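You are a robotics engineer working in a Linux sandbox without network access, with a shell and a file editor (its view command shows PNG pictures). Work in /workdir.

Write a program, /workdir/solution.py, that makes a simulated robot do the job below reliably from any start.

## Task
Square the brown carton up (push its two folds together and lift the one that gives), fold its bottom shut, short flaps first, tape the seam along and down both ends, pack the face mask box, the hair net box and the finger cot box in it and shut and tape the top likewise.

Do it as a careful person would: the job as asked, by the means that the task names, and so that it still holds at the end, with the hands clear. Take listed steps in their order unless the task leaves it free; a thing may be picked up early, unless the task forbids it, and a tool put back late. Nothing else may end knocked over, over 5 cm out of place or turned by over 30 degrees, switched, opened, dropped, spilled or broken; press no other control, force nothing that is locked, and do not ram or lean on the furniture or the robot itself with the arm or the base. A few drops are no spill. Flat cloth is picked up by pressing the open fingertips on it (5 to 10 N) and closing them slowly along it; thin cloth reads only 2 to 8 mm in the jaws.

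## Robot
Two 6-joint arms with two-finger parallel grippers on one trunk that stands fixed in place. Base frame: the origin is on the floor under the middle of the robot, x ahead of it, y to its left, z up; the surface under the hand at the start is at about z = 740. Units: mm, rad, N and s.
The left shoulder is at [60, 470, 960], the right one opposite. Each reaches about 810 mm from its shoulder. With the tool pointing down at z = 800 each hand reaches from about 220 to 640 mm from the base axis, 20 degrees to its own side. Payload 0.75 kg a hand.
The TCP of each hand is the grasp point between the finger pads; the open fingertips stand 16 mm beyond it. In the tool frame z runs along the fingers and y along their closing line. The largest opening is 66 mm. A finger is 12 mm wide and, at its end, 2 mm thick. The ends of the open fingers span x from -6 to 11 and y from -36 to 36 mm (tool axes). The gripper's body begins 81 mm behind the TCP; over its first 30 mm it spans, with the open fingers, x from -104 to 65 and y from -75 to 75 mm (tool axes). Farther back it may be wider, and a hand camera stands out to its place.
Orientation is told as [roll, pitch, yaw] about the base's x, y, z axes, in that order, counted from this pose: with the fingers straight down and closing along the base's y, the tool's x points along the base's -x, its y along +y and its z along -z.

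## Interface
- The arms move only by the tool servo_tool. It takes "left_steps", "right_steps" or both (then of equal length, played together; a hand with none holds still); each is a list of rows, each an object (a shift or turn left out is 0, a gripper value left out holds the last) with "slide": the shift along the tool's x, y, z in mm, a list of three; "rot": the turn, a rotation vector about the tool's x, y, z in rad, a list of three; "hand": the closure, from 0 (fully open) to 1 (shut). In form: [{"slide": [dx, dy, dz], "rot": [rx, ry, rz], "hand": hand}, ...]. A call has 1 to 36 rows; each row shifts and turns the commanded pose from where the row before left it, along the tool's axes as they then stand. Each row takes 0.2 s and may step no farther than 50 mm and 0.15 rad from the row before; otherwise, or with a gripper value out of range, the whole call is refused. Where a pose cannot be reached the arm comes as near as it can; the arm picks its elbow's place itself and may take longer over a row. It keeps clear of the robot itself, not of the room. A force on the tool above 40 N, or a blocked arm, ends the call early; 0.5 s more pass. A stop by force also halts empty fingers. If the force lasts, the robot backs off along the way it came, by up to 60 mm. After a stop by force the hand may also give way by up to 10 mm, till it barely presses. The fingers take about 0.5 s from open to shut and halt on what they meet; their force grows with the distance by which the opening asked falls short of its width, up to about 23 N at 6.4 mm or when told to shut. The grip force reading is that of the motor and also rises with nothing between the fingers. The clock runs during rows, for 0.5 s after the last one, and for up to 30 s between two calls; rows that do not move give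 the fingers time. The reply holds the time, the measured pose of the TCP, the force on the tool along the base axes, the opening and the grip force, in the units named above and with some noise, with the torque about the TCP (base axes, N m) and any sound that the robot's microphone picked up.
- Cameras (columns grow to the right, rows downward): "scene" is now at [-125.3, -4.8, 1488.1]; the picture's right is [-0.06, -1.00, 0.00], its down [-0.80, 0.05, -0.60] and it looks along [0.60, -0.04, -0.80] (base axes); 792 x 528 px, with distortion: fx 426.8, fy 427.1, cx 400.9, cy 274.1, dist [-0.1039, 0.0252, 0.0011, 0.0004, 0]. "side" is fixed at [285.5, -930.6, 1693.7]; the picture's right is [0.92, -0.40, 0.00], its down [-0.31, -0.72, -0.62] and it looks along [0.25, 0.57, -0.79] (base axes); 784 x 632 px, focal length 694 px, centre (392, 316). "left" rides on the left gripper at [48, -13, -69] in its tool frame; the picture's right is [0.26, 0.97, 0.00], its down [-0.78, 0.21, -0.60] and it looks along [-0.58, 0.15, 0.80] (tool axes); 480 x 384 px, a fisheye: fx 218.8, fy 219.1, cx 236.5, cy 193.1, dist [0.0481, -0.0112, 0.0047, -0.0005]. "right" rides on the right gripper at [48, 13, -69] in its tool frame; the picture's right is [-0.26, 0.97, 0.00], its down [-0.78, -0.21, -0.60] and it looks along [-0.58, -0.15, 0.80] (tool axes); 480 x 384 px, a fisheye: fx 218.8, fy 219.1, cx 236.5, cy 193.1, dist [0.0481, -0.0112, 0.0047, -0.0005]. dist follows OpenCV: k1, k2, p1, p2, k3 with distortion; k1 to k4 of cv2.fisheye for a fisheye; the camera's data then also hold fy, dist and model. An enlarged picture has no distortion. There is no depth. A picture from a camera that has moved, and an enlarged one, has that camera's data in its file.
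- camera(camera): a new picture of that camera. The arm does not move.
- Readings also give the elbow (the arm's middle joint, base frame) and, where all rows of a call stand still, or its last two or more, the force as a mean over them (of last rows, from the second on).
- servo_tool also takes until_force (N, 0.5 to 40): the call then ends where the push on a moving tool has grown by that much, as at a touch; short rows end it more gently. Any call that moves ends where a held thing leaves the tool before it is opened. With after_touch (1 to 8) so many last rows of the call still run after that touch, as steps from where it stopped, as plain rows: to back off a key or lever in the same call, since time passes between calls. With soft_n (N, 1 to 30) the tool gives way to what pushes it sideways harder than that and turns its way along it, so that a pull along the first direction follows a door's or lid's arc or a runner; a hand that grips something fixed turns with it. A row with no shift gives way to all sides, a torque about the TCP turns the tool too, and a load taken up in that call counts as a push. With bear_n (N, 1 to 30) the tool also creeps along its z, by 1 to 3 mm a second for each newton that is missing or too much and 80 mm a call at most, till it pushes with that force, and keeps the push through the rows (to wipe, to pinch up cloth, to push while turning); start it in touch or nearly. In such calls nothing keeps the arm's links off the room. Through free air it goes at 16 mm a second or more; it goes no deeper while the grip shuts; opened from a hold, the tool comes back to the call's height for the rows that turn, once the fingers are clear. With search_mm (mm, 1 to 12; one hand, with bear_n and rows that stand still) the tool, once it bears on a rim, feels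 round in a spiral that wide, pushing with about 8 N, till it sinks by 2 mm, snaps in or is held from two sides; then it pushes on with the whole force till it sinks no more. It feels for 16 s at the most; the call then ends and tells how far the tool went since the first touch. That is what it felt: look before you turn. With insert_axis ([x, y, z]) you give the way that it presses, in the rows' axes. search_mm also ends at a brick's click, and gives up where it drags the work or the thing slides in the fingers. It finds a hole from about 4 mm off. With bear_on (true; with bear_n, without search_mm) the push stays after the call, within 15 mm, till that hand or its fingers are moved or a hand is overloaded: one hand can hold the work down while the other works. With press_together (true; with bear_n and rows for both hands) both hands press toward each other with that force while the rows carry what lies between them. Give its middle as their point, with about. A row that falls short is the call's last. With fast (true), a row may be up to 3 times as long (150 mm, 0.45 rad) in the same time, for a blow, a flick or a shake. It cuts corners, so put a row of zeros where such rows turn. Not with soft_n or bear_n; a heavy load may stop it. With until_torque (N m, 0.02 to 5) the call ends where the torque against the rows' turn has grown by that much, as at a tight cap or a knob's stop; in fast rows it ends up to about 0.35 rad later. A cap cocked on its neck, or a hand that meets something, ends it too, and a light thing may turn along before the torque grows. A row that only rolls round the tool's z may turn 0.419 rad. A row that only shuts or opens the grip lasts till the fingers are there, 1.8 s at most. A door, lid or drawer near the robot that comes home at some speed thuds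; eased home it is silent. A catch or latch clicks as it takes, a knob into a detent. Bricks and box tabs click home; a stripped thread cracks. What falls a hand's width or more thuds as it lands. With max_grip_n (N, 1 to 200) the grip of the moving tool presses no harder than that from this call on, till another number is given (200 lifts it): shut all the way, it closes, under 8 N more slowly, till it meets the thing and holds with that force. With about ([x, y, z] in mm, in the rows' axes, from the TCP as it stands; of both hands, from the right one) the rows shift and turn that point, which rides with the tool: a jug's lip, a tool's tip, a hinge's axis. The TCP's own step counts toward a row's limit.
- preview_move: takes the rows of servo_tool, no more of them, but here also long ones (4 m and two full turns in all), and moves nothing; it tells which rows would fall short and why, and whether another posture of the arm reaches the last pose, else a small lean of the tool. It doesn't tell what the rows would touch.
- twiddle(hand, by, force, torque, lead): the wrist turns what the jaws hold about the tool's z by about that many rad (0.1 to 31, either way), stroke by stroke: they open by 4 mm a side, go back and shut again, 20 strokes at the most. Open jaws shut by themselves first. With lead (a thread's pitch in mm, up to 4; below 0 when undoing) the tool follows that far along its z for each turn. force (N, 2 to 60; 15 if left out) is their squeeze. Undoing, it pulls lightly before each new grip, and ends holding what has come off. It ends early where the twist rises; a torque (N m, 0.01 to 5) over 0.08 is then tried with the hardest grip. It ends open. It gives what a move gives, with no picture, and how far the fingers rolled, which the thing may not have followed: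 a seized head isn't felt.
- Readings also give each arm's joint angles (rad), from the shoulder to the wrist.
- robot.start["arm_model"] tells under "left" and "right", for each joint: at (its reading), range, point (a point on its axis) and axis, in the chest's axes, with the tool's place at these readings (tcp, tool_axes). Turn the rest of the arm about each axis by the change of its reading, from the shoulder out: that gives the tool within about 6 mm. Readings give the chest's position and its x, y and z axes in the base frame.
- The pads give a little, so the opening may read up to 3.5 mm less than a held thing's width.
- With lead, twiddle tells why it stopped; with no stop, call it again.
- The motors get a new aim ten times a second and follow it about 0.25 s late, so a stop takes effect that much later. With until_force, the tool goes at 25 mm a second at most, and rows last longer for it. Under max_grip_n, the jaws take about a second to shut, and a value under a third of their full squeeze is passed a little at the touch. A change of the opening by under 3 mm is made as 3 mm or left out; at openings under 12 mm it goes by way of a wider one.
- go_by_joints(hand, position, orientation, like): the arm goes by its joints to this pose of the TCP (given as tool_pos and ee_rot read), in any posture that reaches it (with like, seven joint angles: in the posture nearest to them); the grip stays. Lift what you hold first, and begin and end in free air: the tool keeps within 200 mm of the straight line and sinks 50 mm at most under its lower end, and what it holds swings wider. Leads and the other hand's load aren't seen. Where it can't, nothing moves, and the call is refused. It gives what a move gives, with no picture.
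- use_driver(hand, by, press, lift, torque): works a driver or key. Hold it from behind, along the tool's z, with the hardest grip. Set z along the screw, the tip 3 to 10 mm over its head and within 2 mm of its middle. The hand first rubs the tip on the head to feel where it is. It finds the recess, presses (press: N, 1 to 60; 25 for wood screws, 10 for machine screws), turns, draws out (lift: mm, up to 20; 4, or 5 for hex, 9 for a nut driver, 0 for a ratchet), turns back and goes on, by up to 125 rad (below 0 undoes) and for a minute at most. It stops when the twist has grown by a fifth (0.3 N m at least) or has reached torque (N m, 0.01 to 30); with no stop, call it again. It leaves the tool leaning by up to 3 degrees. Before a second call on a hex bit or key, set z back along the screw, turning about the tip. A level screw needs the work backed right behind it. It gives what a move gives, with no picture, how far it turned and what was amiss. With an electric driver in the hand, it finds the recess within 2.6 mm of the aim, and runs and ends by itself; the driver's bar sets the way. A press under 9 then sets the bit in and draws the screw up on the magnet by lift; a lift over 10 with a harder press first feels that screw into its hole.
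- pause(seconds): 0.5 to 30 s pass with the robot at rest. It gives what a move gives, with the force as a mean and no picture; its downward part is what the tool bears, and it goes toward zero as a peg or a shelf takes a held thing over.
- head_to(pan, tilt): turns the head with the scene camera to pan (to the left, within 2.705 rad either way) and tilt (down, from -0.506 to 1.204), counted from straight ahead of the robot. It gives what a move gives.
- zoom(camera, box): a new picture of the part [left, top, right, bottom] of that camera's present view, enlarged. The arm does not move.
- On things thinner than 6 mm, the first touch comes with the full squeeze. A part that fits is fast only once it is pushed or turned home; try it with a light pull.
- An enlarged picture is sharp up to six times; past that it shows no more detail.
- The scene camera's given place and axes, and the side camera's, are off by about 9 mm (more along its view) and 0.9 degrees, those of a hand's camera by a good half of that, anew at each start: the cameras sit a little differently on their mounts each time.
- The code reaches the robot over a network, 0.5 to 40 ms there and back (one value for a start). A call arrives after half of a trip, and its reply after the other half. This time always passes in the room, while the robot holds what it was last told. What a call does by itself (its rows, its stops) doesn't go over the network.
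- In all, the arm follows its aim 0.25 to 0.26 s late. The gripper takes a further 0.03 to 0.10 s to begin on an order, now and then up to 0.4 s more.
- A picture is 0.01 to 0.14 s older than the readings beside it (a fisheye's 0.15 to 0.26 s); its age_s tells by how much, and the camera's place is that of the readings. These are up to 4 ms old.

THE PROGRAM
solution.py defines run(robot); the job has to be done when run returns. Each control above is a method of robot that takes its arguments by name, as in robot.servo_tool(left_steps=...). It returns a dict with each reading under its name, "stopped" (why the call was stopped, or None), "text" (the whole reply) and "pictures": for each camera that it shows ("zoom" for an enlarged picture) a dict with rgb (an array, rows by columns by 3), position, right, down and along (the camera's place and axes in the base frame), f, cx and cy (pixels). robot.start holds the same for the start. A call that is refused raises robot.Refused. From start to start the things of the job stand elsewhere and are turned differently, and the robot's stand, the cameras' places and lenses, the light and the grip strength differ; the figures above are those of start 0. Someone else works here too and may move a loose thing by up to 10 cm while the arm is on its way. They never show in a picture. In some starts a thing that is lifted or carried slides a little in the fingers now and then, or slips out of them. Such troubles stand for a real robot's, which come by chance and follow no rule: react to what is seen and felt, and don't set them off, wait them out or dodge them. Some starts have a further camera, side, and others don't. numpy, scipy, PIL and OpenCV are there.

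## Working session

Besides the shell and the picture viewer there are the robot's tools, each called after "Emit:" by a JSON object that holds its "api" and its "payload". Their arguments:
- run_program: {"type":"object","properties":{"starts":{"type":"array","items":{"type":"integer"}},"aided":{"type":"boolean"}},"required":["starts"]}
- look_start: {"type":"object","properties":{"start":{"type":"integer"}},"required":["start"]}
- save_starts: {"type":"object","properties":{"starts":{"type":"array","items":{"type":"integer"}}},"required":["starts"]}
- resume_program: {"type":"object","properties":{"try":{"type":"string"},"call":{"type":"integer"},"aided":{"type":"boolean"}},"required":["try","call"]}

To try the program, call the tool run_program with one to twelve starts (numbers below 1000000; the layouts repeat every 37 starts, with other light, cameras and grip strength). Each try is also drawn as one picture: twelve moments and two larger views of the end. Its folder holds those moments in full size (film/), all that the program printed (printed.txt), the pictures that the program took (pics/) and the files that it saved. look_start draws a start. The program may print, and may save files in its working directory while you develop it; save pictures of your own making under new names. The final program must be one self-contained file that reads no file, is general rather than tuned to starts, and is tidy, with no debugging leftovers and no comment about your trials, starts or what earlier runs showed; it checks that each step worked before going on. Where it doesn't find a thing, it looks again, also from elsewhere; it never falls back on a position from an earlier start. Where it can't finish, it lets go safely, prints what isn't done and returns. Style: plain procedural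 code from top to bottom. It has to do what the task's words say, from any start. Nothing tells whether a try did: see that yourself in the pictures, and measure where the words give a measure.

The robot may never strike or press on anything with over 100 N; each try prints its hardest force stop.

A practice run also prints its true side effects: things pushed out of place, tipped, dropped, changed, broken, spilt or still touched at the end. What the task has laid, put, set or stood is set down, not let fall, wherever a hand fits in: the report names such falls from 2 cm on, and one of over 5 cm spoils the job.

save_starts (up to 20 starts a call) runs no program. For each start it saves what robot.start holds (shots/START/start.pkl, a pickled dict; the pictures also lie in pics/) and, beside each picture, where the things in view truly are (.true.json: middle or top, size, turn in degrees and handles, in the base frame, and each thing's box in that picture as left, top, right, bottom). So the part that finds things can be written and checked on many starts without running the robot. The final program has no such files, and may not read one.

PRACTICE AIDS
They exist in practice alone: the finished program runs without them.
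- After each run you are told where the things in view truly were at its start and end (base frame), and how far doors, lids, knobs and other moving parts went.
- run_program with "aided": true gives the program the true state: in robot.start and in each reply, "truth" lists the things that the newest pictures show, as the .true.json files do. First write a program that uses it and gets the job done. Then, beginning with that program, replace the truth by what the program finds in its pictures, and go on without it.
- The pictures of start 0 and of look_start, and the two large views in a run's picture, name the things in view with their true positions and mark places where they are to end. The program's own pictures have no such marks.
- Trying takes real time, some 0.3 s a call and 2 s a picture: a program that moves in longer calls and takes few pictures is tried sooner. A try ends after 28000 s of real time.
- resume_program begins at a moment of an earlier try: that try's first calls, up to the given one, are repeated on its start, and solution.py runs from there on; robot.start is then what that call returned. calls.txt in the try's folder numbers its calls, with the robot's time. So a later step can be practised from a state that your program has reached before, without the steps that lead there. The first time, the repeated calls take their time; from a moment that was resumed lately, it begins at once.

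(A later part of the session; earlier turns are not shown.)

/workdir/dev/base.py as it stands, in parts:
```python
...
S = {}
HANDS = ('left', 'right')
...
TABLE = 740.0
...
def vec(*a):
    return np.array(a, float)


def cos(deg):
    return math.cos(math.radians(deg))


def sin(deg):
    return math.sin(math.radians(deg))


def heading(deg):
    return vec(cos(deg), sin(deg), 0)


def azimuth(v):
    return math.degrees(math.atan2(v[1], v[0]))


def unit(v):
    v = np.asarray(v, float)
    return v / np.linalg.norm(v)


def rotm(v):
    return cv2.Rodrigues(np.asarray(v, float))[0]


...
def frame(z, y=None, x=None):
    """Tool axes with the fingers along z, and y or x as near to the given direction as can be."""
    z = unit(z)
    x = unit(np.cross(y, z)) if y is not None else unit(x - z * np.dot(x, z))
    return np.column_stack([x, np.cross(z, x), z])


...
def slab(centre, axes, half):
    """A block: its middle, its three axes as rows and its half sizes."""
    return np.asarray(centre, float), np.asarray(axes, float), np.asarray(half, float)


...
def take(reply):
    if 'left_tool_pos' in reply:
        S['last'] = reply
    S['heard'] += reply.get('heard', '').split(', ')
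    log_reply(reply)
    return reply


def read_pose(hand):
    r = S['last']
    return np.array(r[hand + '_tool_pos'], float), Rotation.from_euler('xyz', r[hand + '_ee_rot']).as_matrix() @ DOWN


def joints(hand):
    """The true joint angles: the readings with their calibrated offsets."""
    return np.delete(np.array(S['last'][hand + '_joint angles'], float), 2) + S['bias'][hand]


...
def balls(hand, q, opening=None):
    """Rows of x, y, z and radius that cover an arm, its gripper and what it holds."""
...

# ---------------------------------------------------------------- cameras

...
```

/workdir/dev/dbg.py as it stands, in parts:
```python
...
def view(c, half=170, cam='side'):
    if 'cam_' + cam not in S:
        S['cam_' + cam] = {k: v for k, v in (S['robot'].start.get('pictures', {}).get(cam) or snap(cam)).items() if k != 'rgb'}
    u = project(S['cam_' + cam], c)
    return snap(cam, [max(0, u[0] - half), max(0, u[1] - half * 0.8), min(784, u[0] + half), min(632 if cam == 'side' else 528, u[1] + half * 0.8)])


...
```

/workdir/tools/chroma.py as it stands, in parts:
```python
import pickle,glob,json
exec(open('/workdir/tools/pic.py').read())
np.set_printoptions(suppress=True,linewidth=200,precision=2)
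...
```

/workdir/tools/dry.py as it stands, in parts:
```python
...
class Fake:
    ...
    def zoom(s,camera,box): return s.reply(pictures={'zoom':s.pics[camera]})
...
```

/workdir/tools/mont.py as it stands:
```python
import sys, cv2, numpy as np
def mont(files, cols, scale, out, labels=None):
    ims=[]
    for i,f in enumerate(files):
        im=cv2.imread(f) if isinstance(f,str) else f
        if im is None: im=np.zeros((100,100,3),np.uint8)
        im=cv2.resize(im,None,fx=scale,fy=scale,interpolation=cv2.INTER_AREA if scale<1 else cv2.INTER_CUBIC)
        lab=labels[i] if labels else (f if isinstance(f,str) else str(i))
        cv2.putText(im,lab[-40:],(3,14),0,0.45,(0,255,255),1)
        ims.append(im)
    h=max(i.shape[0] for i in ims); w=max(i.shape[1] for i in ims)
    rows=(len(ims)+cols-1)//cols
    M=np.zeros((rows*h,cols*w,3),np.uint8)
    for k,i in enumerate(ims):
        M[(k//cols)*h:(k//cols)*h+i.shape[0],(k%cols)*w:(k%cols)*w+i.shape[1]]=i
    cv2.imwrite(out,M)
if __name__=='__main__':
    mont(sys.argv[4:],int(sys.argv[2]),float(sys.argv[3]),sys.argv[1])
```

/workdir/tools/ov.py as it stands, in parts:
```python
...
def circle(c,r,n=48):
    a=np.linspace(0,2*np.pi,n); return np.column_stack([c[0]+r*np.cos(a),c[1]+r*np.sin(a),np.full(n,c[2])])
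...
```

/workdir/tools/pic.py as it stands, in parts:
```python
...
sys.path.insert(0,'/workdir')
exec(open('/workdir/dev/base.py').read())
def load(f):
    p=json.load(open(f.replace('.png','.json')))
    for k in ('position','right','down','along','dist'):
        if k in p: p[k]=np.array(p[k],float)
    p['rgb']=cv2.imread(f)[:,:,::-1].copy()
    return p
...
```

View /workdir/view/m.png

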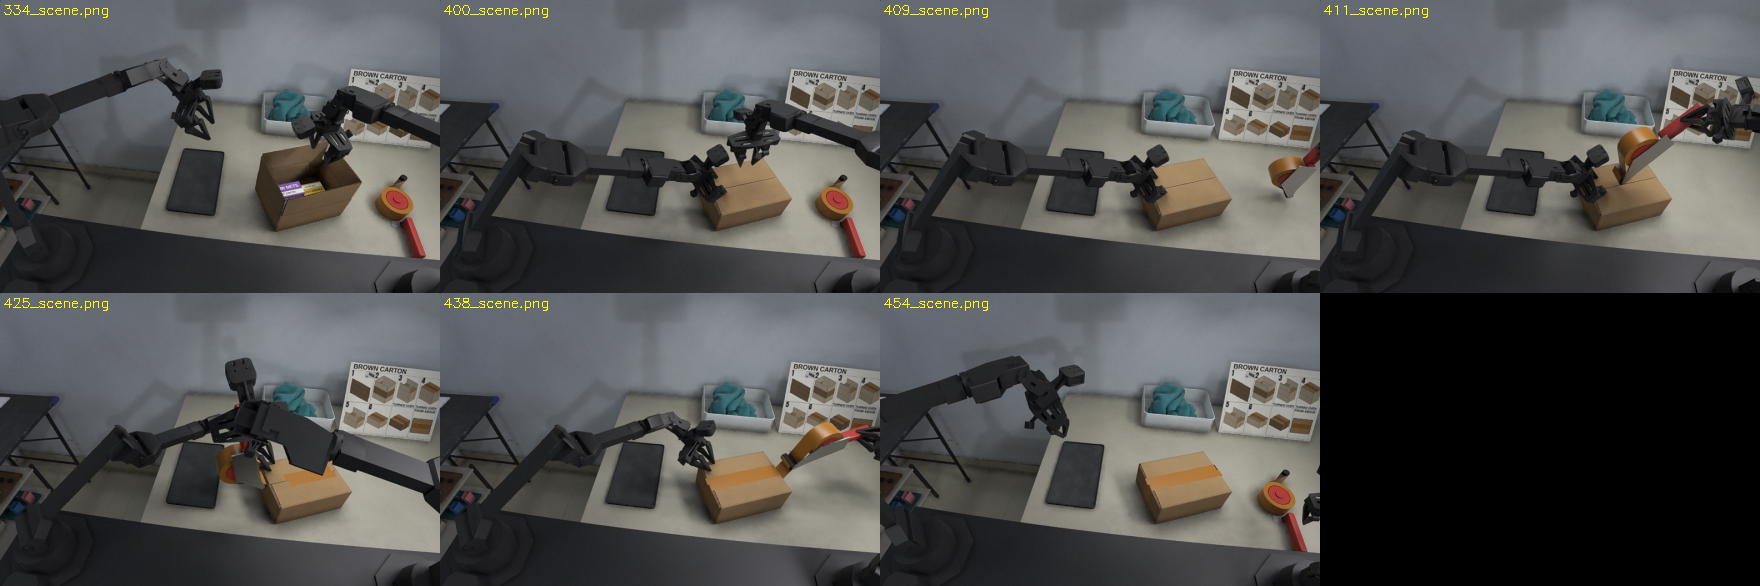

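```bash
cd /workdir && python3 - <<'E'
s=open('dev/base.py').read()
i=s.index("# ---------------------------------------------------------------- cameras")
open('dev/cam_old.py','w').write(s[i:])
s=s[:i].rstrip()+"\n"
open('dev/base.py','w').write(s)
p=open('tools/pic.py').read()
open('tools/pic.py','w').write(p.replace("exec(open('/workdir/dev/base.py').read())","exec(open('/workdir/dev/base.py').read()+open('/workdir/dev/v.py').read())"))
E
cat > mk.sh <<'E'
#!/bin/bash
cd /workdir; cat dev/base.py dev/v.py dev/dbg.py "$@" > solution.py; python3 -m py_compile solution.py
E
cat > dev/v.py <<'E'


# ---------------------------------------------------------------- pictures

TINTS = {'card': (51, 32, 0.135), 'tape': (58, 11, 0.47), 'red': (0, 22, 0.45),
         'face mask': (221, 28, 0.3), 'hair net': (291, 30, 0.3), 'finger cot': (81, 11, 0.42)}
CORNERS = vec(*[(i, j, k) for i in (-1, 1) for j in (-1, 1) for k in (-1, 1)])


def corners(block):
    return block[0] + CORNERS * block[2] @ block[1]


def project(pic, P):
    """Pixels of base-frame points in a picture."""
    d = (P - pic['position']) @ np.array([pic['right'], pic['down'], pic['along']]).T
    xy, k = d[..., :2] / np.maximum(d[..., 2:], 5), pic.get('dist')
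    if pic.get('model') == 'fisheye':
        r = np.linalg.norm(d[..., :2], axis=-1, keepdims=True) + 1e-9
        t = np.arctan2(r, d[..., 2:])
        xy = d[..., :2] / r * t * np.polyval([*k[::-1], 1], t * t)
    elif k is not None:
        xy = xy * np.polyval([k[1], k[0], 1], (xy * xy).sum(-1, keepdims=True))
    return xy * (pic['f'], pic.get('fy', pic['f'])) + (pic['cx'], pic['cy'])


def rays(pic, uv):
    """Directions of the pixels of an undistorted picture."""
    return (uv - vec(pic['cx'], pic['cy'])) / pic['f'] @ np.array([pic['right'], pic['down']]) + pic['along']


def on_level(pic, uv, z):
    d = rays(pic, uv)
    return pic['position'] + d * (z - pic['position'][2]) / d[..., 2:]


def moved(pic, x):
    """A camera shifted by x[:3] and turned by x[3:] degrees."""
    R = rotm(np.radians(x[3:]))
    return dict(pic, position=pic['position'] + x[:3], **{k: R @ pic[k] for k in ('right', 'down', 'along')})


def sampled(pic, image, P):
    """An image's values at the points P, of shape (rows, columns, 3); zero outside it."""
    return cv2.remap(image, project(pic, P).astype(np.float32), None, cv2.INTER_LINEAR)


def table_grid(xs, ys, z=TABLE):
    return np.dstack([*np.meshgrid(xs, ys, indexing='ij'), np.full((len(xs), len(ys)), z)])


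def table_colour(pic):
    """The colour of the table, which is the palest wide thing in view."""
    rgb = sampled(pic, pic['rgb'], table_grid(np.arange(340, 680, 8), np.arange(-750, 150, 8))).reshape(-1, 3)
    rgb = rgb[rgb[:, 2] > 25]
    return np.median(rgb[rgb[:, 2] >= np.percentile(rgb[:, 2], 80)], axis=0)


def developed(pic, white, spheres):
    """Adds hue, chroma and lightness against the table, and where the robot doesn't block the view."""
    rgb = cv2.GaussianBlur(pic['rgb'].astype(np.float32), (0, 0), 1.0) / np.float32(white) + 0.05
    u, v = np.log(rgb[..., 0] / rgb[..., 1]), np.log(rgb[..., 1] / rgb[..., 2])
    pic = dict(pic, hue=np.degrees(np.arctan2(v, u)), chroma=np.hypot(u, v), light=rgb.max(2))
    arms = np.zeros(u.shape, np.uint8)
    for ball in spheres:
        d = ball[:3] - pic['position']
        if d @ pic['along'] > ball[3]:
            cv2.circle(arms, np.int32(project(pic, ball[:3])), int(pic['f'] * ball[3] * np.linalg.norm(d) / (d @ pic['along']) ** 2), 1, -1)
    hidden = (arms > 0) & (pic['light'] < 0.68) & (tinted(pic, 'card') < 0.3) & (pic['chroma'] < 0.3) | (pic['rgb'].max(2) == 0)
    plate = painted(pic, [vec(*[(x, y, 865) for x in (20, 150) for y in (-720, 720)])]) if pic['position'][0] < 0 else 0
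    pic['clear'] = 1 - cv2.dilate(np.float32(hidden | (plate > 0)), np.ones((5, 5)))
    return pic


def tinted(pic, *names):
    """How surely each pixel has one of the named colours."""
    found = 0
    for hue, spread, chroma in (TINTS[name] for name in names):
        near = np.abs((pic['hue'] - hue + 180) % 360 - 180) < spread
        found = np.maximum(found, near * np.clip((pic['chroma'] / chroma - 0.65) / 0.7, 0, 1))
    return np.float32(found)


def look(points):
    """An enlarged picture of the scene camera round the points."""
    u = project(S['head'], points)
    box = np.clip([u.min(0) - 8, u.max(0) + 8], 0, S['head']['rgb'].shape[1::-1])
    pic = take(S['robot'].zoom(camera='scene', box=box.ravel().astype(int).tolist()))['pictures']['zoom']
    spheres = np.vstack([balls(h, joints(h)) for h in HANDS]) + vec(0, 0, 0, 22)
    return developed(moved(pic, S['scene']), S['white'], spheres)


def hand_view(hand, raw):
    """A hand camera's picture without its distortion, centred a little ahead of the fingertips."""
    p, R = read_pose(hand)
    A = frame(R @ vec(-0.3, 0, 0.95), y=-R[:, 0])
    pic = dict(position=raw['position'], right=A[:, 0], down=A[:, 1], along=A[:, 2], f=250.0, cx=352.0, cy=192.0)
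    pic['rgb'] = sampled(raw, raw['rgb'], raw['position'] + rays(pic, np.dstack(np.meshgrid(np.arange(704), np.arange(448)))))
    fingers = np.vstack([np.linspace((2, s * 34, 16, 14), (2, s * 50, -45, 34), 8) for s in (-1, 1)])
    fingers[:, :3] = p + fingers[:, :3] @ R.T
    return developed(pic, table_colour(raw), fingers)


# ---------------------------------------------------------------- fitting shapes to pictures

def painted(pic, solids, covers=()):
    """The silhouette of convex solids, each given by its corners, less that of others in front of them."""
    image = np.zeros(pic['rgb'].shape[:2], np.uint8)
    for group, shade in ((solids, 1), (covers, 0)):
        for P in group:
            cv2.fillConvexPoly(image, cv2.convexHull(np.int32(project(pic, P) * 8)), shade, shift=3)
    return np.float32(image)


def shrunk(image, by):
    return cv2.resize(image, (image.shape[1] // by, image.shape[0] // by), interpolation=cv2.INTER_AREA)


def fit(pic, seen, draw, x0, spread, levels=(16, 8, 4, 2)):
    """Changes x till draw(x) covers what is seen; spread tells how far each number is expected to be off.
    Returns x, how well each number is pinned down, and the share of the silhouette's rim that disagrees."""
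    x, spread = vec(*x0), vec(*spread)

    def misfit(x, by):
        return cv2.GaussianBlur(shrunk((draw(x) - seen) * pic['clear'], by), (5, 5), 1.0).ravel()

    for by in levels:
        for _ in range(4):
            J = np.array([misfit(x + d, by) - misfit(x - d, by) for d in np.diag(spread * by / 60)]) * (30 / by)
            weight = J @ J.T * by / 4
            change = np.linalg.solve(weight + np.eye(len(x)), -J @ misfit(x, by) * by / 4 - (x - x0) / spread)
            x += change * spread
            if np.abs(change).max() < by / 150:
                break
    shape = draw(x)
    inner, outer = (op(shape, np.ones((17, 17))) - op(shape, np.ones((7, 7))) for op in (cv2.erode, cv2.dilate))
    rim = (outer - inner) * pic['clear']
    return x, weight / np.outer(spread, spread), ((rim * np.abs(shape - seen)).sum() + 50) / (rim.sum() + 50)


def seek(pic, seen, draw, x0, z, yaws):
    """The shift along the table and the turn, of x0's first three numbers, that best lay draw(x) over what is seen."""
    small, tried = shrunk((2 * seen - 1) * pic['clear'], 6), []
    h, w = small.shape
    for yaw in yaws:
        x = vec(*x0[:2], x0[2] + yaw, *x0[3:])
        shape = shrunk(draw(x), 6)
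        score = cv2.matchTemplate(np.pad(small, ((h // 2,), (w // 2,))), shape, cv2.TM_CCORR)
        _, best, _, at = cv2.minMaxLoc(score)
        x[:2] = on_level(pic, project(pic, vec(*x[:2], z)) + (at - vec(w // 2, h // 2)) * 6, z)[:2]
        tried.append((best * (1 - abs(yaw) / 4000), x))
    return max(tried, key=lambda t: t[0])[1]


def carton_solids(c, e, across, shear, upper, lower):
    """Walls and flaps round a middle. The flaps' angles go left, right, front, back; the upper ones lie toward e x across."""
    up, d, solids = np.cross(e, across), e * cos(shear) + across * sin(shear), []
    walls = ((-d, -e * 120, 85, 47), (d, e * 120, 85, 47), (e, -d * 85, 120, 51), (-e, d * 85, 120, 51))
    for (along, mid, length, half), *folds in zip(walls, upper, lower):
        out = np.cross(along, up)
        mid = c + mid + out * 1.75
        solids.append(corners(slab(mid, [along, up, out], (length, half, 1.75))))
        for end, deg in zip((up, -up), folds):
            flap = end * cos(deg) - out * sin(deg)
            solids.append(corners(slab(mid + end * half + flap * 43, [along, flap, end * sin(deg) + out * cos(deg)], (length - 3, 43, 1.75))))
    return solids


def lying_solids(x, y, yaw, shear=2, creased=0):
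    return carton_solids(vec(x, y, TABLE + 3.5 + 85 * sin(shear)), heading(yaw), Z, shear, (creased, 0, 0, 0), (0, 0, 0, 0))
E
cat > tools/vt1.py <<'E'
import pickle,glob,json,time
exec(open('/workdir/tools/pic.py').read())
exec(open('/workdir/tools/mont.py').read().split("if __name__")[0])
np.set_printoptions(suppress=True,linewidth=200,precision=2)
def overlay(pic,shape,seen=None):
    im=pic['rgb'][:,:,::-1].copy(); im[pic['clear']<.5]//=2; im[pic['clear']<.5,0]+=60
    if seen is not None: im[cv2.Canny(np.uint8(seen>.5)*255,50,150)>0]=(0,0,255)
    im[cv2.Canny(np.uint8(shape>.5)*255,50,150)>0]=(0,255,0); return im
def arr(p):
    for k in ('position','right','down','along'): p[k]=np.array(p[k],float)
    return p
def flat_truth(n):
    T={}
    for f in glob.glob(f'/workdir/shots/{n%37}/pics/*.true.json'):
        for t in json.load(open(f))['things']: T[t['name']]=t
    lw,bw=vec(*T['brown carton left wall']['centre']),vec(*T['brown carton back wall']['centre'])
    return lw+unit(bw-lw)*120,azimuth(bw-lw),T
E
cat > /tmp/a.py <<'E'
exec(open('/workdir/tools/vt1.py').read())
ims=[]
for n in (1,4,10,33):
    D=pickle.load(open(f'runs/078_start{n}/data.pkl','rb')); S.update(last=D['last'],held={h:np.zeros((0,4)) for h in HANDS},bias={h:np.zeros(6) for h in HANDS})
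    white=table_colour(D['full']); sp=np.vstack([balls(h,joints(h)) for h in HANDS])+vec(0,0,0,22)
    t=time.time(); pic=developed(D['table'],white,sp); seen=tinted(pic,'card')-tinted(pic,'tape')
    draw=lambda x: painted(pic,lying_solids(*x))
    x=seek(pic,seen,draw,vec(420,-230,-90),750,range(-90,90,12)); t1=time.time()
    x2,W,bad=fit(pic,seen,draw,x,(30,30,8))
    c,az,_=flat_truth(n); print(n,x,x2,c,round(az,1),'%.3f'%bad,round(t1-t,2),round(time.time()-t1,2)); ims.append(overlay(pic,draw(x2),seen))
mont(ims,2,1,'view/m.png')
E
python3 /tmp/a.py
```

```text
1 [ 451.83 -311.09  -36.  ] [ 449.61 -307.02  -41.48] [ 445.19 -295.14  750.75] -41.3 0.009 0.09 0.05
4 [ 503.7  -289.05  -96.  ] [ 508.14 -285.56  -89.22] [ 537.51 -286.94  750.76] -88.3 0.054 0.08 0.04
10 [ 479.8  -332.09  -36.  ] [ 483.72 -332.69  -38.68] [ 489.66 -332.24  750.76] -39.4 0.006 0.07 0.03
33 [ 492.14 -260.8   -96.  ] [ 488.03 -256.92  -90.47] [ 503.   -269.99  750.76] -90.0 0.021 0.07 0.06
```

View /workdir/view/m.png

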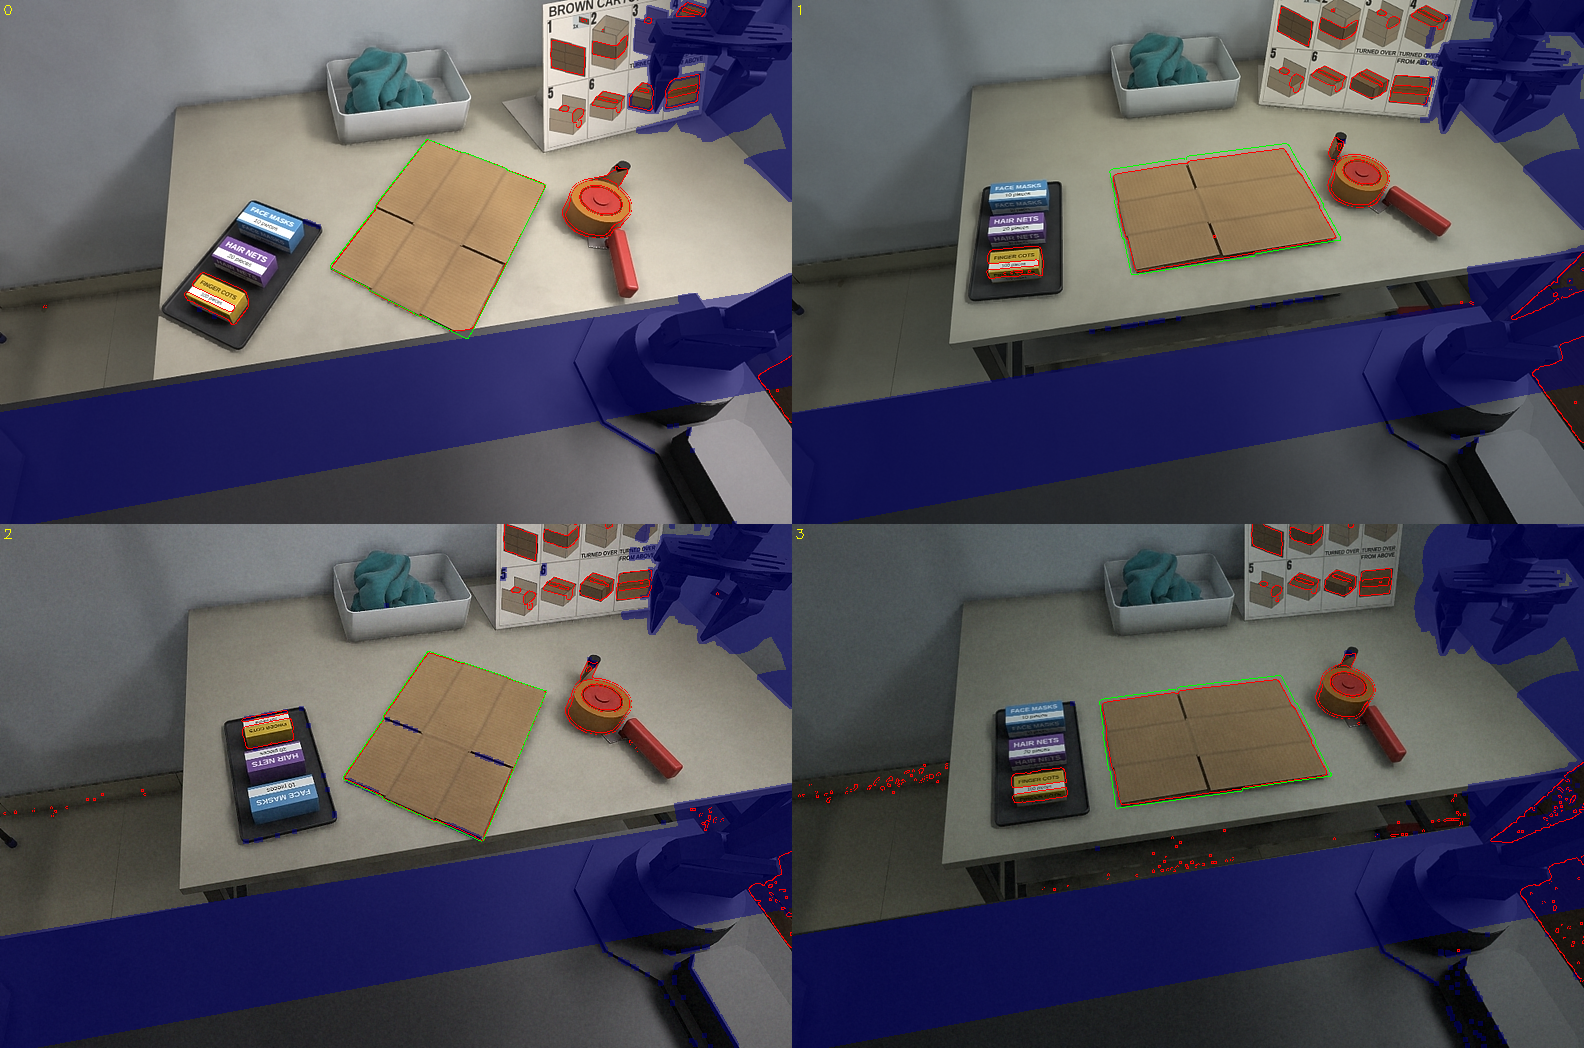

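```bash
cd /workdir && ls dev tools && wc -l dev/*.py && cat dev/base.py
```

```text
dev:
aid.py
base.py
base_v1.py
base_v2.py
c1.py
cal.py
cam_old.py
dbg.py
dbg_v2.py
e1.py
e10.py
e11.py
e12.py
e13.py
e14.py
e15.py
e16.py
e17.py
e18.py
e19.py
e2.py
e20.py
e21.py
e22.py
e23.py
e24.py
e25.py
e26.py
e27.py
e28.py
e29.py
e3.py
e4.py
e5.py
e6.py
e7.py
e8.py
e9.py
fit0.py
gun0.py
s1.py
s2.py
s3.py
s4.py
t1.py
t2.py
v.py

tools:
calfit.py
calmod.py
chroma.py
dry.py
lay.py
log.py
mont.py
ov.py
pic.py
q.py
res.py
sh.py
stiff.py
top.py
vt1.py
    93 dev/aid.py
   443 dev/base.py
   225 dev/base_v1.py
   299 dev/base_v2.py
    59 dev/c1.py
    36 dev/cal.py
    37 dev/cam_old.py
   137 dev/dbg.py
   125 dev/dbg_v2.py
    20 dev/e1.py
    36 dev/e10.py
    60 dev/e11.py
    42 dev/e12.py
    35 dev/e13.py
    27 dev/e14.py
    23 dev/e15.py
    35 dev/e16.py
    26 dev/e17.py
    42 dev/e18.py
    25 dev/e19.py
    33 dev/e2.py
    33 dev/e20.py
    48 dev/e21.py
    37 dev/e22.py
    44 dev/e23.py
    19 dev/e24.py
    33 dev/e25.py
    19 dev/e26.py
    14 dev/e27.py
    16 dev/e28.py
    18 dev/e29.py
    25 dev/e3.py
    27 dev/e4.py
    22 dev/e5.py
    20 dev/e6.py
    18 dev/e7.py
    22 dev/e8.py
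    38 dev/e9.py
   121 dev/fit0.py
    34 dev/gun0.py
   133 dev/s1.py
   115 dev/s2.py
   115 dev/s3.py
    92 dev/s4.py
    18 dev/t1.py
    16 dev/t2.py
   170 dev/v.py
  3125 total
import math
import numpy as np
import cv2
from scipy.spatial.transform import Rotation
from scipy.optimize import least_squares
from scipy.sparse.csgraph import shortest_path

S = {}
HANDS = ('left', 'right')
SIDE = {'left': 1.0, 'right': -1.0}
DOWN = np.diag([-1.0, 1.0, -1.0])
X, Y, Z = np.eye(3)
TABLE = 740.0
LIMITS = np.array([[-3.054, 3.054], [-1.815, 1.221], [0.035, 2.82], [-3.054, 3.054], [-1.832, 2.199], [-3.054, 3.054]])
GIVE = np.array([0.0, 2.6, 3.0, 12.0, 11.0, 12.0]) / 1000
SOFT = np.array([11.5, 3.5, 5.0, 12.0, 10.0, 20.0]) / 1000
DRAG = np.array([1.5, 6.0, 5.0, 1.5, 1.5, 3.0]) / 1000


class Failed(Exception):
    pass


# ---------------------------------------------------------------- geometry

def vec(*a):
    return np.array(a, float)


def cos(deg):
    return math.cos(math.radians(deg))


def sin(deg):
    return math.sin(math.radians(deg))


def heading(deg):
    return vec(cos(deg), sin(deg), 0)


def azimuth(v):
    return math.degrees(math.atan2(v[1], v[0]))


def unit(v):
    v = np.asarray(v, float)
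    return v / np.linalg.norm(v)


def rotm(v):
    return cv2.Rodrigues(np.asarray(v, float))[0]


def rotv(R):
    return Rotation.from_matrix(R).as_rotvec()


def turn(axis, deg):
    return rotm(unit(axis) * math.radians(deg))


def frame(z, y=None, x=None):
    """Tool axes with the fingers along z, and y or x as near to the given direction as can be."""
    z = unit(z)
    x = unit(np.cross(y, z)) if y is not None else unit(x - z * np.dot(x, z))
    return np.column_stack([x, np.cross(z, x), z])


def lean(n, deg):
    """Tool axes leaning back toward the level direction n, with the jaws closing across it and the camera below."""
    return frame(-n * sin(deg) - Z * cos(deg), x=n * cos(deg) - Z * sin(deg))


def shifted(pose, d):
    return pose[0] + d, pose[1]


def backed(pose, mm):
    return shifted(pose, -pose[1][:, 2] * mm)


def homeward(hand, p):
    """The level direction from p to a shoulder."""
    return unit(vec(60 - p[0], 470 * SIDE[hand] - p[1], 0))


def reaching(hand, p, deg):
    """The pose with the fingertips at p and the hand leaning back toward its shoulder."""
    return tip(p, lean(homeward(hand, p), deg))


def in_line(hand, p, y):
    """The pose with the fingertips at p, closing along y, and in the arm's upright plane, so that the forearm need not roll."""
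    at = p, None
    for _ in range(2):
        z = np.cross(y, np.cross(Z, homeward(hand, at[0])))
        at = tip(p, frame(-z * np.sign(z[2]), y=y))
    return at


def slab(centre, axes, half):
    """A block: its middle, its three axes as rows and its half sizes."""
    return np.asarray(centre, float), np.asarray(axes, float), np.asarray(half, float)


def upright(centre, d, half):
    return slab(centre, [d, np.cross(Z, d), Z], half)


def between(a, b, t):
    return a[0] + (b[0] - a[0]) * t, a[1] @ rotm(rotv(a[1].T @ b[1]) * t)


def rows_needed(a, b, step, spin):
    return max(1, math.ceil(max(np.linalg.norm(b[0] - a[0]) / step, np.linalg.norm(rotv(a[1].T @ b[1])) / spin) - 1e-6))


def tip(p, R, off=(2.5, 0, 16)):
    """The pose that puts a point of the tool, by default the fingertips' middle, at p."""
    return np.asarray(p, float) - R @ np.array(off, float), R


# ---------------------------------------------------------------- the arms' kinematics

def arm_points(hand, q):
    """Shoulder, elbow, wrist, TCP, tool axes and joint axes for six joint angles."""
    s = -SIDE[hand]
    shoulder = vec(60, 470 * SIDE[hand], 960)
    upper = rotm(Z * s * q[0]) @ rotm(Y * q[1])
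    elbow = shoulder + upper @ vec(59.55, 0, 300)
    fore = upper @ rotm(Y * (q[2] - math.pi / 2))
    wrist = elbow + fore[:, 0] * 300
    bent = fore @ rotm(X * s * q[3]) @ rotm(Y * q[4])
    R = bent @ rotm(X * s * q[5])
    tool = np.column_stack([-R[:, 2], R[:, 1], R[:, 0]])
    axes = np.array([Z * s, upper[:, 1], upper[:, 1], fore[:, 0] * s, bent[:, 1], bent[:, 0] * s])
    return shoulder, elbow, wrist, wrist + 199.8 * tool[:, 2], tool, axes


def tool_at(hand, q):
    return arm_points(hand, q)[3:5]


def arm_joints(hand, p, R, like=None):
    """Joint angles for a pose, with the elbow up and the wrist nearest to like; None if out of reach."""
    s = -SIDE[hand]
    w = p - 199.8 * R[:, 2] - vec(60, 470 * SIDE[hand], 960)
    az, r = math.atan2(w[1], w[0]), math.hypot(w[0], w[1])
    d, a = np.linalg.norm(w), 305.85
    if not 60 < d < a + 300:
        return None
    q1 = math.atan2(r, w[2]) - math.acos((a * a + d * d - 300 ** 2) / (2 * a * d)) - 0.19595
    q2 = math.pi - math.acos((a * a + 300 ** 2 - d * d) / (2 * a * 300)) + 0.19595
    M = (rotm(Z * az) @ rotm(Y * (q1 + q2 - math.pi / 2))).T @ np.column_stack([R[:, 2], R[:, 1], -R[:, 0]])
    q4 = math.acos(np.clip(M[0, 0], -1, 1))
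    both = [vec(s * az, q1, q2, s * math.atan2(k * M[1, 0], -k * M[2, 0]), k * q4, s * math.atan2(k * M[0, 1], k * M[0, 2])) for k in (1, -1)]
    q = both[0] if like is None else min(both, key=lambda q: np.abs(q - like).sum())
    if like is not None and q4 < 0.03 and abs(like[4]) < 1:
        q[3:] = like[3], q[4] * math.cos(q[3] - like[3]), like[5] + (q[3] + q[5] - like[3] - like[5] + math.pi) % (2 * math.pi) - math.pi
    return q


def margin(q):
    """How far, in rad, the joints are from their limits and the arm from its full stretch."""
    return -9.0 if q is None else min((q - LIMITS[:, 0]).min(), (LIMITS[:, 1] - q).min(), q[2] - 0.25)


def easy(hand, pose):
    """The joint angles for a pose with the least twist in the wrist."""
    both = [arm_joints(hand, *pose, vec(0, 0, 0, 0, k * 9, 0)) for k in (1, -1)]
    if both[0] is None:
        raise Failed('the %s hand cannot reach %s' % (hand, np.round(pose[0])))
    return min(both, key=lambda q: abs(q[3]) + abs(q[5]) + 9 * (margin(q) < 0))


def slack(hand, poses):
    """The least margin along a row of poses, also from a straight wrist, and the first joint angles, for the better wrist posture."""
    best = (-9.0, None)
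    for k in (9, -9):
        way = [vec(0, 0, 0, 0, k, 0)]
        for pose in poses:
            way.append(arm_joints(hand, *pose, way[-1]))
            if way[-1] is None:
                return best
        way = np.unwrap(way[1:], axis=0)
        least = min(min(margin(q), abs(q[4])) for q in way)
        if least > best[0]:
            best = (least, way[0])
    return best


def sag(hand, q):
    """How far the soft joints give under the weight of the arm and its load."""
    shoulder, elbow, wrist, p, R, axes = arm_points(hand, q)
    mass, centre = S['load'][hand]
    weights = [(0.8, shoulder * 0.3 + elbow * 0.7, 1), (0.73, elbow * 0.45 + wrist * 0.55, 2), (0.12, wrist + R[:, 2] * 45, 4),
               (0.6, p + R @ vec(-10, 0, -100), 5), (mass, p + R @ centre, 5)]
    torque = np.zeros(6)
    for m, c, last in weights:
        arms = c - np.array([shoulder, shoulder, elbow, wrist, wrist, wrist])
        torque[:last + 1] += (m * 0.00981 * (arms[:, 0] * axes[:, 1] - arms[:, 1] * axes[:, 0]))[:last + 1]
    return GIVE * torque


def strain(hand, q, push):
    """How far beyond its place the arm must be aimed for the fingertips to push with a force."""
    shoulder, elbow, wrist, p, R, axes = arm_points(hand, q)
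    arms = p + R @ S['point'][hand] - np.array([shoulder, shoulder, elbow, wrist, wrist, wrist])
    return SOFT * (np.cross(arms, push) * axes).sum(1) / 1000


# ---------------------------------------------------------------- readings and motion

def take(reply):
    if 'left_tool_pos' in reply:
        S['last'] = reply
    S['heard'] += reply.get('heard', '').split(', ')
    log_reply(reply)
    return reply


def read_pose(hand):
    r = S['last']
    return np.array(r[hand + '_tool_pos'], float), Rotation.from_euler('xyz', r[hand + '_ee_rot']).as_matrix() @ DOWN


def joints(hand):
    """The true joint angles: the readings with their calibrated offsets."""
    return np.delete(np.array(S['last'][hand + '_joint angles'], float), 2) + S['bias'][hand]


def pose(hand):
    return tool_at(hand, joints(hand))


def force(hand):
    return np.array(S['last'][hand + '_wrist_force'], float)


def width(hand):
    return S['last'][hand + '_grip_width']


def aim(hand):
    return tool_at(hand, S['q'][hand])


def resync(hand):
    """Takes the arm's present place as its aim, as the servo does after a stop."""
    S['q'][hand], S['sent'][hand], S['lead'][hand], S['push'][hand] = joints(hand), read_pose(hand), np.zeros(6), np.zeros(3)


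def begin(robot):
    S.update(robot=robot, last=robot.start, heard=[], things=dict(FIXED))
    for key in ('q', 'sent', 'lead', 'push', 'bias', 'mount', 'load', 'point', 'held'):
        S[key] = {}
    for h in HANDS:
        S['bias'][h], S['mount'][h] = np.zeros(6), np.zeros(6)
        unload(h)
        resync(h)


def unload(hand):
    S['load'][hand], S['point'][hand], S['held'][hand] = (0.0, np.zeros(3)), Z * 16, np.zeros((0, 4))


def jump(hand, q):
    """Goes by the joints to true joint angles, which also ties the servo's aim to ours."""
    order = q - S['bias'][hand] - sag(hand, q)
    p, R = tool_at(hand, order)
    rpy = Rotation.from_matrix(R @ DOWN).as_euler('xyz')
    S['q'][hand], S['sent'][hand], S['lead'][hand], S['loose'] = q, (p, R), np.zeros(6), S.get('loose', set()) - {hand}
    take(S['robot'].go_by_joints(hand=hand, position=p.tolist(), orientation=rpy.tolist(), like=np.insert(order, 2, 0).tolist()))


def halt(why):
    for h in HANDS:
        resync(h)
    raise Failed('a move was stopped: %s' % why)


def drive(ways, grip=None, push=None, **options):
    """Plays equally long lists of true joint angles, allowing for offsets, sag and friction."""
    orders = {}
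    for h, way in ways.items():
        orders[h] = [S['sent'][h]]
        pushes = np.linspace(S['push'][h], (push or {}).get(h, S['push'][h]), len(way) + 1)[1:]
        for q, S['push'][h] in zip(way, pushes):
            change = q - S['q'][h]
            limit = np.maximum(DRAG, np.abs(S['lead'][h]) - 0.2 * np.abs(change).max())
            S['lead'][h], S['q'][h] = np.clip(S['lead'][h] + 2 * change, -limit, limit), q
            orders[h].append(tool_at(h, q - S['bias'][h] - sag(h, q) + strain(h, q, S['push'][h]) + S['lead'][h]))
    rows = {h: [] for h in ways}
    for k in range(len(next(iter(ways.values())))):
        n = max(rows_needed(o[k], o[k + 1], 49, 0.148) for o in orders.values())
        for h, o in orders.items():
            for i in range(n):
                (p, R), (p2, R2) = between(o[k], o[k + 1], i / n), between(o[k], o[k + 1], (i + 1) / n)
                rows[h].append({'slide': (R.T @ (p2 - p)).tolist(), 'rot': rotv(R.T @ R2).tolist()})
    for h in ways:
        S['sent'][h] = orders[h][-1]
        if grip and h in grip:
            rows[h][0]['hand'] = float(np.clip(1 - grip[h] / 66, 0, 1))
    total = len(next(iter(rows.values())))
    size = math.ceil(total / math.ceil(total / 36))
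    for first in range(0, total, size):
        reply = take(S['robot'].servo_tool(**{h + '_steps': r[first:first + size] for h, r in rows.items()}, **options))
        if reply['stopped']:
            halt(reply['stopped'])
        S['loose'] = S.get('loose', set()) | {h for h in ways if h + ' hand out of reach' in reply['text']}
    if any(rows_needed(read_pose(h), S['sent'][h], 110, 0.4) > 1 for h in ways):
        halt('an arm fell short')
    for h in ways:
        if abs(joints(h)[3] - S['q'][h][3]) > 1.6:
            S['q'][h] = arm_joints(h, *aim(h), joints(h))


def move(left=None, right=None, step=35, spin=0.13, rest=0, **options):
    """Takes the hands along straight lines through lists of poses (p, R), in step with each other."""
    goals = {h: list(w) for h, w in (('left', left), ('right', right)) if w is not None}
    at = {h: aim(h) for h in goals}
    ways = {h: [S['q'][h]] for h in goals}
    for k in range(max(len(w) for w in goals.values())):
        to = {h: w[min(k, len(w) - 1)] for h, w in goals.items()}
        n = max(rows_needed(at[h], to[h], step, spin) for h in goals)
        for h in goals:
            for i in range(n):
                q = arm_joints(h, *between(at[h], to[h], (i + 1) / n), ways[h][-1])
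                if margin(q) < 0 or abs(q[5] - ways[h][-1][5]) > 4:
                    raise Failed('the %s hand cannot reach %s' % (h, np.round(to[h][0])) + ' %s %s' % (ways[h][-1].round(2), q))
                ways[h].append(q)
        at = to
    drive({h: w[1:] + w[-1:] * rest for h, w in ways.items()}, **options)


def go(hand, *poses, grip=None, push=None, **options):
    move(**{hand: poses}, grip=None if grip is None else {hand: grip}, push=None if push is None else {hand: push}, **options)


def glide(left=None, right=None, pace=0.09, rest=0, **options):
    """Takes the arms along straight lines in joint space through lists of joint angles."""
    goals = {h: list(w) for h, w in (('left', left), ('right', right)) if w is not None}
    ways = {h: [S['q'][h]] for h in goals}
    for k in range(max(len(w) for w in goals.values())):
        legs = {h: (ways[h][-1], w[min(k, len(w) - 1)]) for h, w in goals.items()}
        n = max(1, math.ceil(max(np.abs((b - a) * vec(1, 1, 1, 0.7, 0.8, 0.7)).max() for a, b in legs.values()) / pace))
        for h, (a, b) in legs.items():
            ways[h] += [a + (b - a) * (i + 1) / n for i in range(n)]
    drive({h: w[1:] + w[-1:] * rest for h, w in ways.items()}, **options)


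def jaws(hand, opening, **options):
    drive({hand: [S['q'][hand]]}, grip={hand: opening}, **options)


def settle(*hands, within=1.5):
    """Nudges free hands till they rest where they are aimed."""
    for _ in range(4):
        off = [h for h in hands if np.linalg.norm(pose(h)[0] - aim(h)[0]) > within]
        if not off:
            return
        for h in off:
            S['lead'][h] = np.clip(S['lead'][h] + np.clip(arm_joints(h, *aim(h), joints(h)) - joints(h), -0.02, 0.02) * 0.9, -0.035, 0.035)
        drive({h: [S['q'][h]] * 2 for h in off})


# ---------------------------------------------------------------- free ways

FIXED = {'table': upright((500, 0, TABLE - 100), X, (900, 1500, 100)), 'stand': upright((-100, 0, 700), X, (245, 700, 165)),
         'mast': upright((-200, 0, 1200), X, (150, 90, 500)), 'back': upright((900, -300, 800), X, (190, 700, 170))}
FINGER = vec((2.5, 1, 11, 6), (2.5, 5, -4, 10), (2, 11, -30, 19), (2, 6, -58, 24))
GRIPPER = vec(*[(0, y, -93, 21) for y in (-57, -20, 20, 57)], (-52, 0, -120, 27), (-90, 0, -120, 27), (46, -13, -86, 21), (46, 13, -86, 21),
              (0, 0, -135, 35), (0, 0, -170, 35))


def balls(hand, q, opening=None):
    """Rows of x, y, z and radius that cover an arm, its gripper and what it holds."""
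    shoulder, elbow, wrist, p, R, _ = arm_points(hand, q)
    finger = FINGER + vec(0, (width(hand) if opening is None else opening) / 2, 0, 0)
    tool = np.vstack([finger, finger * vec(1, -1, 1, 1), GRIPPER, S['held'][hand]])
    tool[:, :3] = p + tool[:, :3] @ R.T
    fore = np.linspace(np.r_[wrist, 36], np.r_[elbow, 45], 7)
    return np.vstack([tool, fore, np.r_[(shoulder + elbow) / 2, 60]])


def gap_to(B, blocks):
    """The least distance between balls and blocks."""
    C, A, H = (np.array(v) for v in zip(*blocks))
    out = np.abs(np.einsum('mij,nmj->nmi', A, B[:, None, :3] - C)) - H
    return (np.linalg.norm(np.maximum(out, 0), axis=2) + np.minimum(out.max(2), 0) - B[:, 3:]).min()


def gap_between(A, B):
    return (np.linalg.norm(A[:, None, :3] - B[:, :3], axis=2) - A[:, 3:] - B[:, 3]).min()


def free_way(hand, goal):
    """Joint angles through which the arm gets to its goal clear of the things and of the other arm."""
    other = HANDS[hand == 'left']
    there, blocks, rng = balls(other, S['q'][other]), list(S['things'].values()), np.random.default_rng(0)
    ends = [S['q'][hand], goal]
    end_balls = [balls(hand, q) for q in ends]
    end_gaps = [min(gap_to(B, blocks), gap_between(B, there)) for B in end_balls]

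    def free(q):
        B = balls(hand, q)
        needed = min([30] + [g - 3 + 0.15 * np.abs(B - E).max() for g, E in zip(end_gaps, end_balls)])
        return min(gap_to(B, blocks), gap_between(B, there)) > needed

    nodes = list(ends)
    for q in ends:
        for back, up in ((60, 0), (0, 60), (120, 30), (60, 120), (0, 200), (140, 140)):
            nodes.append(arm_joints(hand, *shifted(backed(tool_at(hand, q), back), Z * up), q))
    for spread in (0, 0.25, 0.5, 0.8):
        nodes += [ends[0] + (goal - ends[0]) * rng.random() + (rng.normal(0, 1, 6) - vec(0, 1, 0, 0, 0, 0)) * spread for _ in range(40 * bool(spread))]
        nodes = ends + [q for q in nodes[2:] if margin(q) > 0 and free(q)]
        cost = np.linalg.norm((np.array(nodes)[:, None] - nodes) * vec(1, 1, 1, 0.5, 0.6, 0.4), axis=2) + 0.15
        passed = set()
        for _ in range(300):
            before = shortest_path(cost, indices=0, return_predecessors=True)[1]
            if before[1] < 0:
                break
            way = [1]
            while way[0]:
                way.insert(0, before[way[0]])
            for i, j in set(zip(way, way[1:])) - passed:
                between_them = np.linspace(nodes[i], nodes[j], int(np.abs(nodes[i] - nodes[j]).max() / 0.04) + 3)[1:-1]
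                if not all(free(q) for q in rng.permutation(between_them)):
                    cost[i, j] = cost[j, i] = 0
                    break
                passed.add((i, j))
            else:
                return [nodes[i] for i in way[1:]]
    raise Failed('no free way for the %s arm' % hand)


def travel(hand, to, grip=None, pace=0.1, rest=0):
    """Takes a hand through free air to a pose or to joint angles."""
    goal = easy(hand, to) if isinstance(to, tuple) else to
    glide(**{hand: free_way(hand, goal)}, pace=pace, rest=rest, grip=None if grip is None else {hand: grip}, push={hand: np.zeros(3)})
    if np.abs(joints(hand) - goal).max() > 0.25 or hand in S['loose']:
        jump(hand, goal)
```

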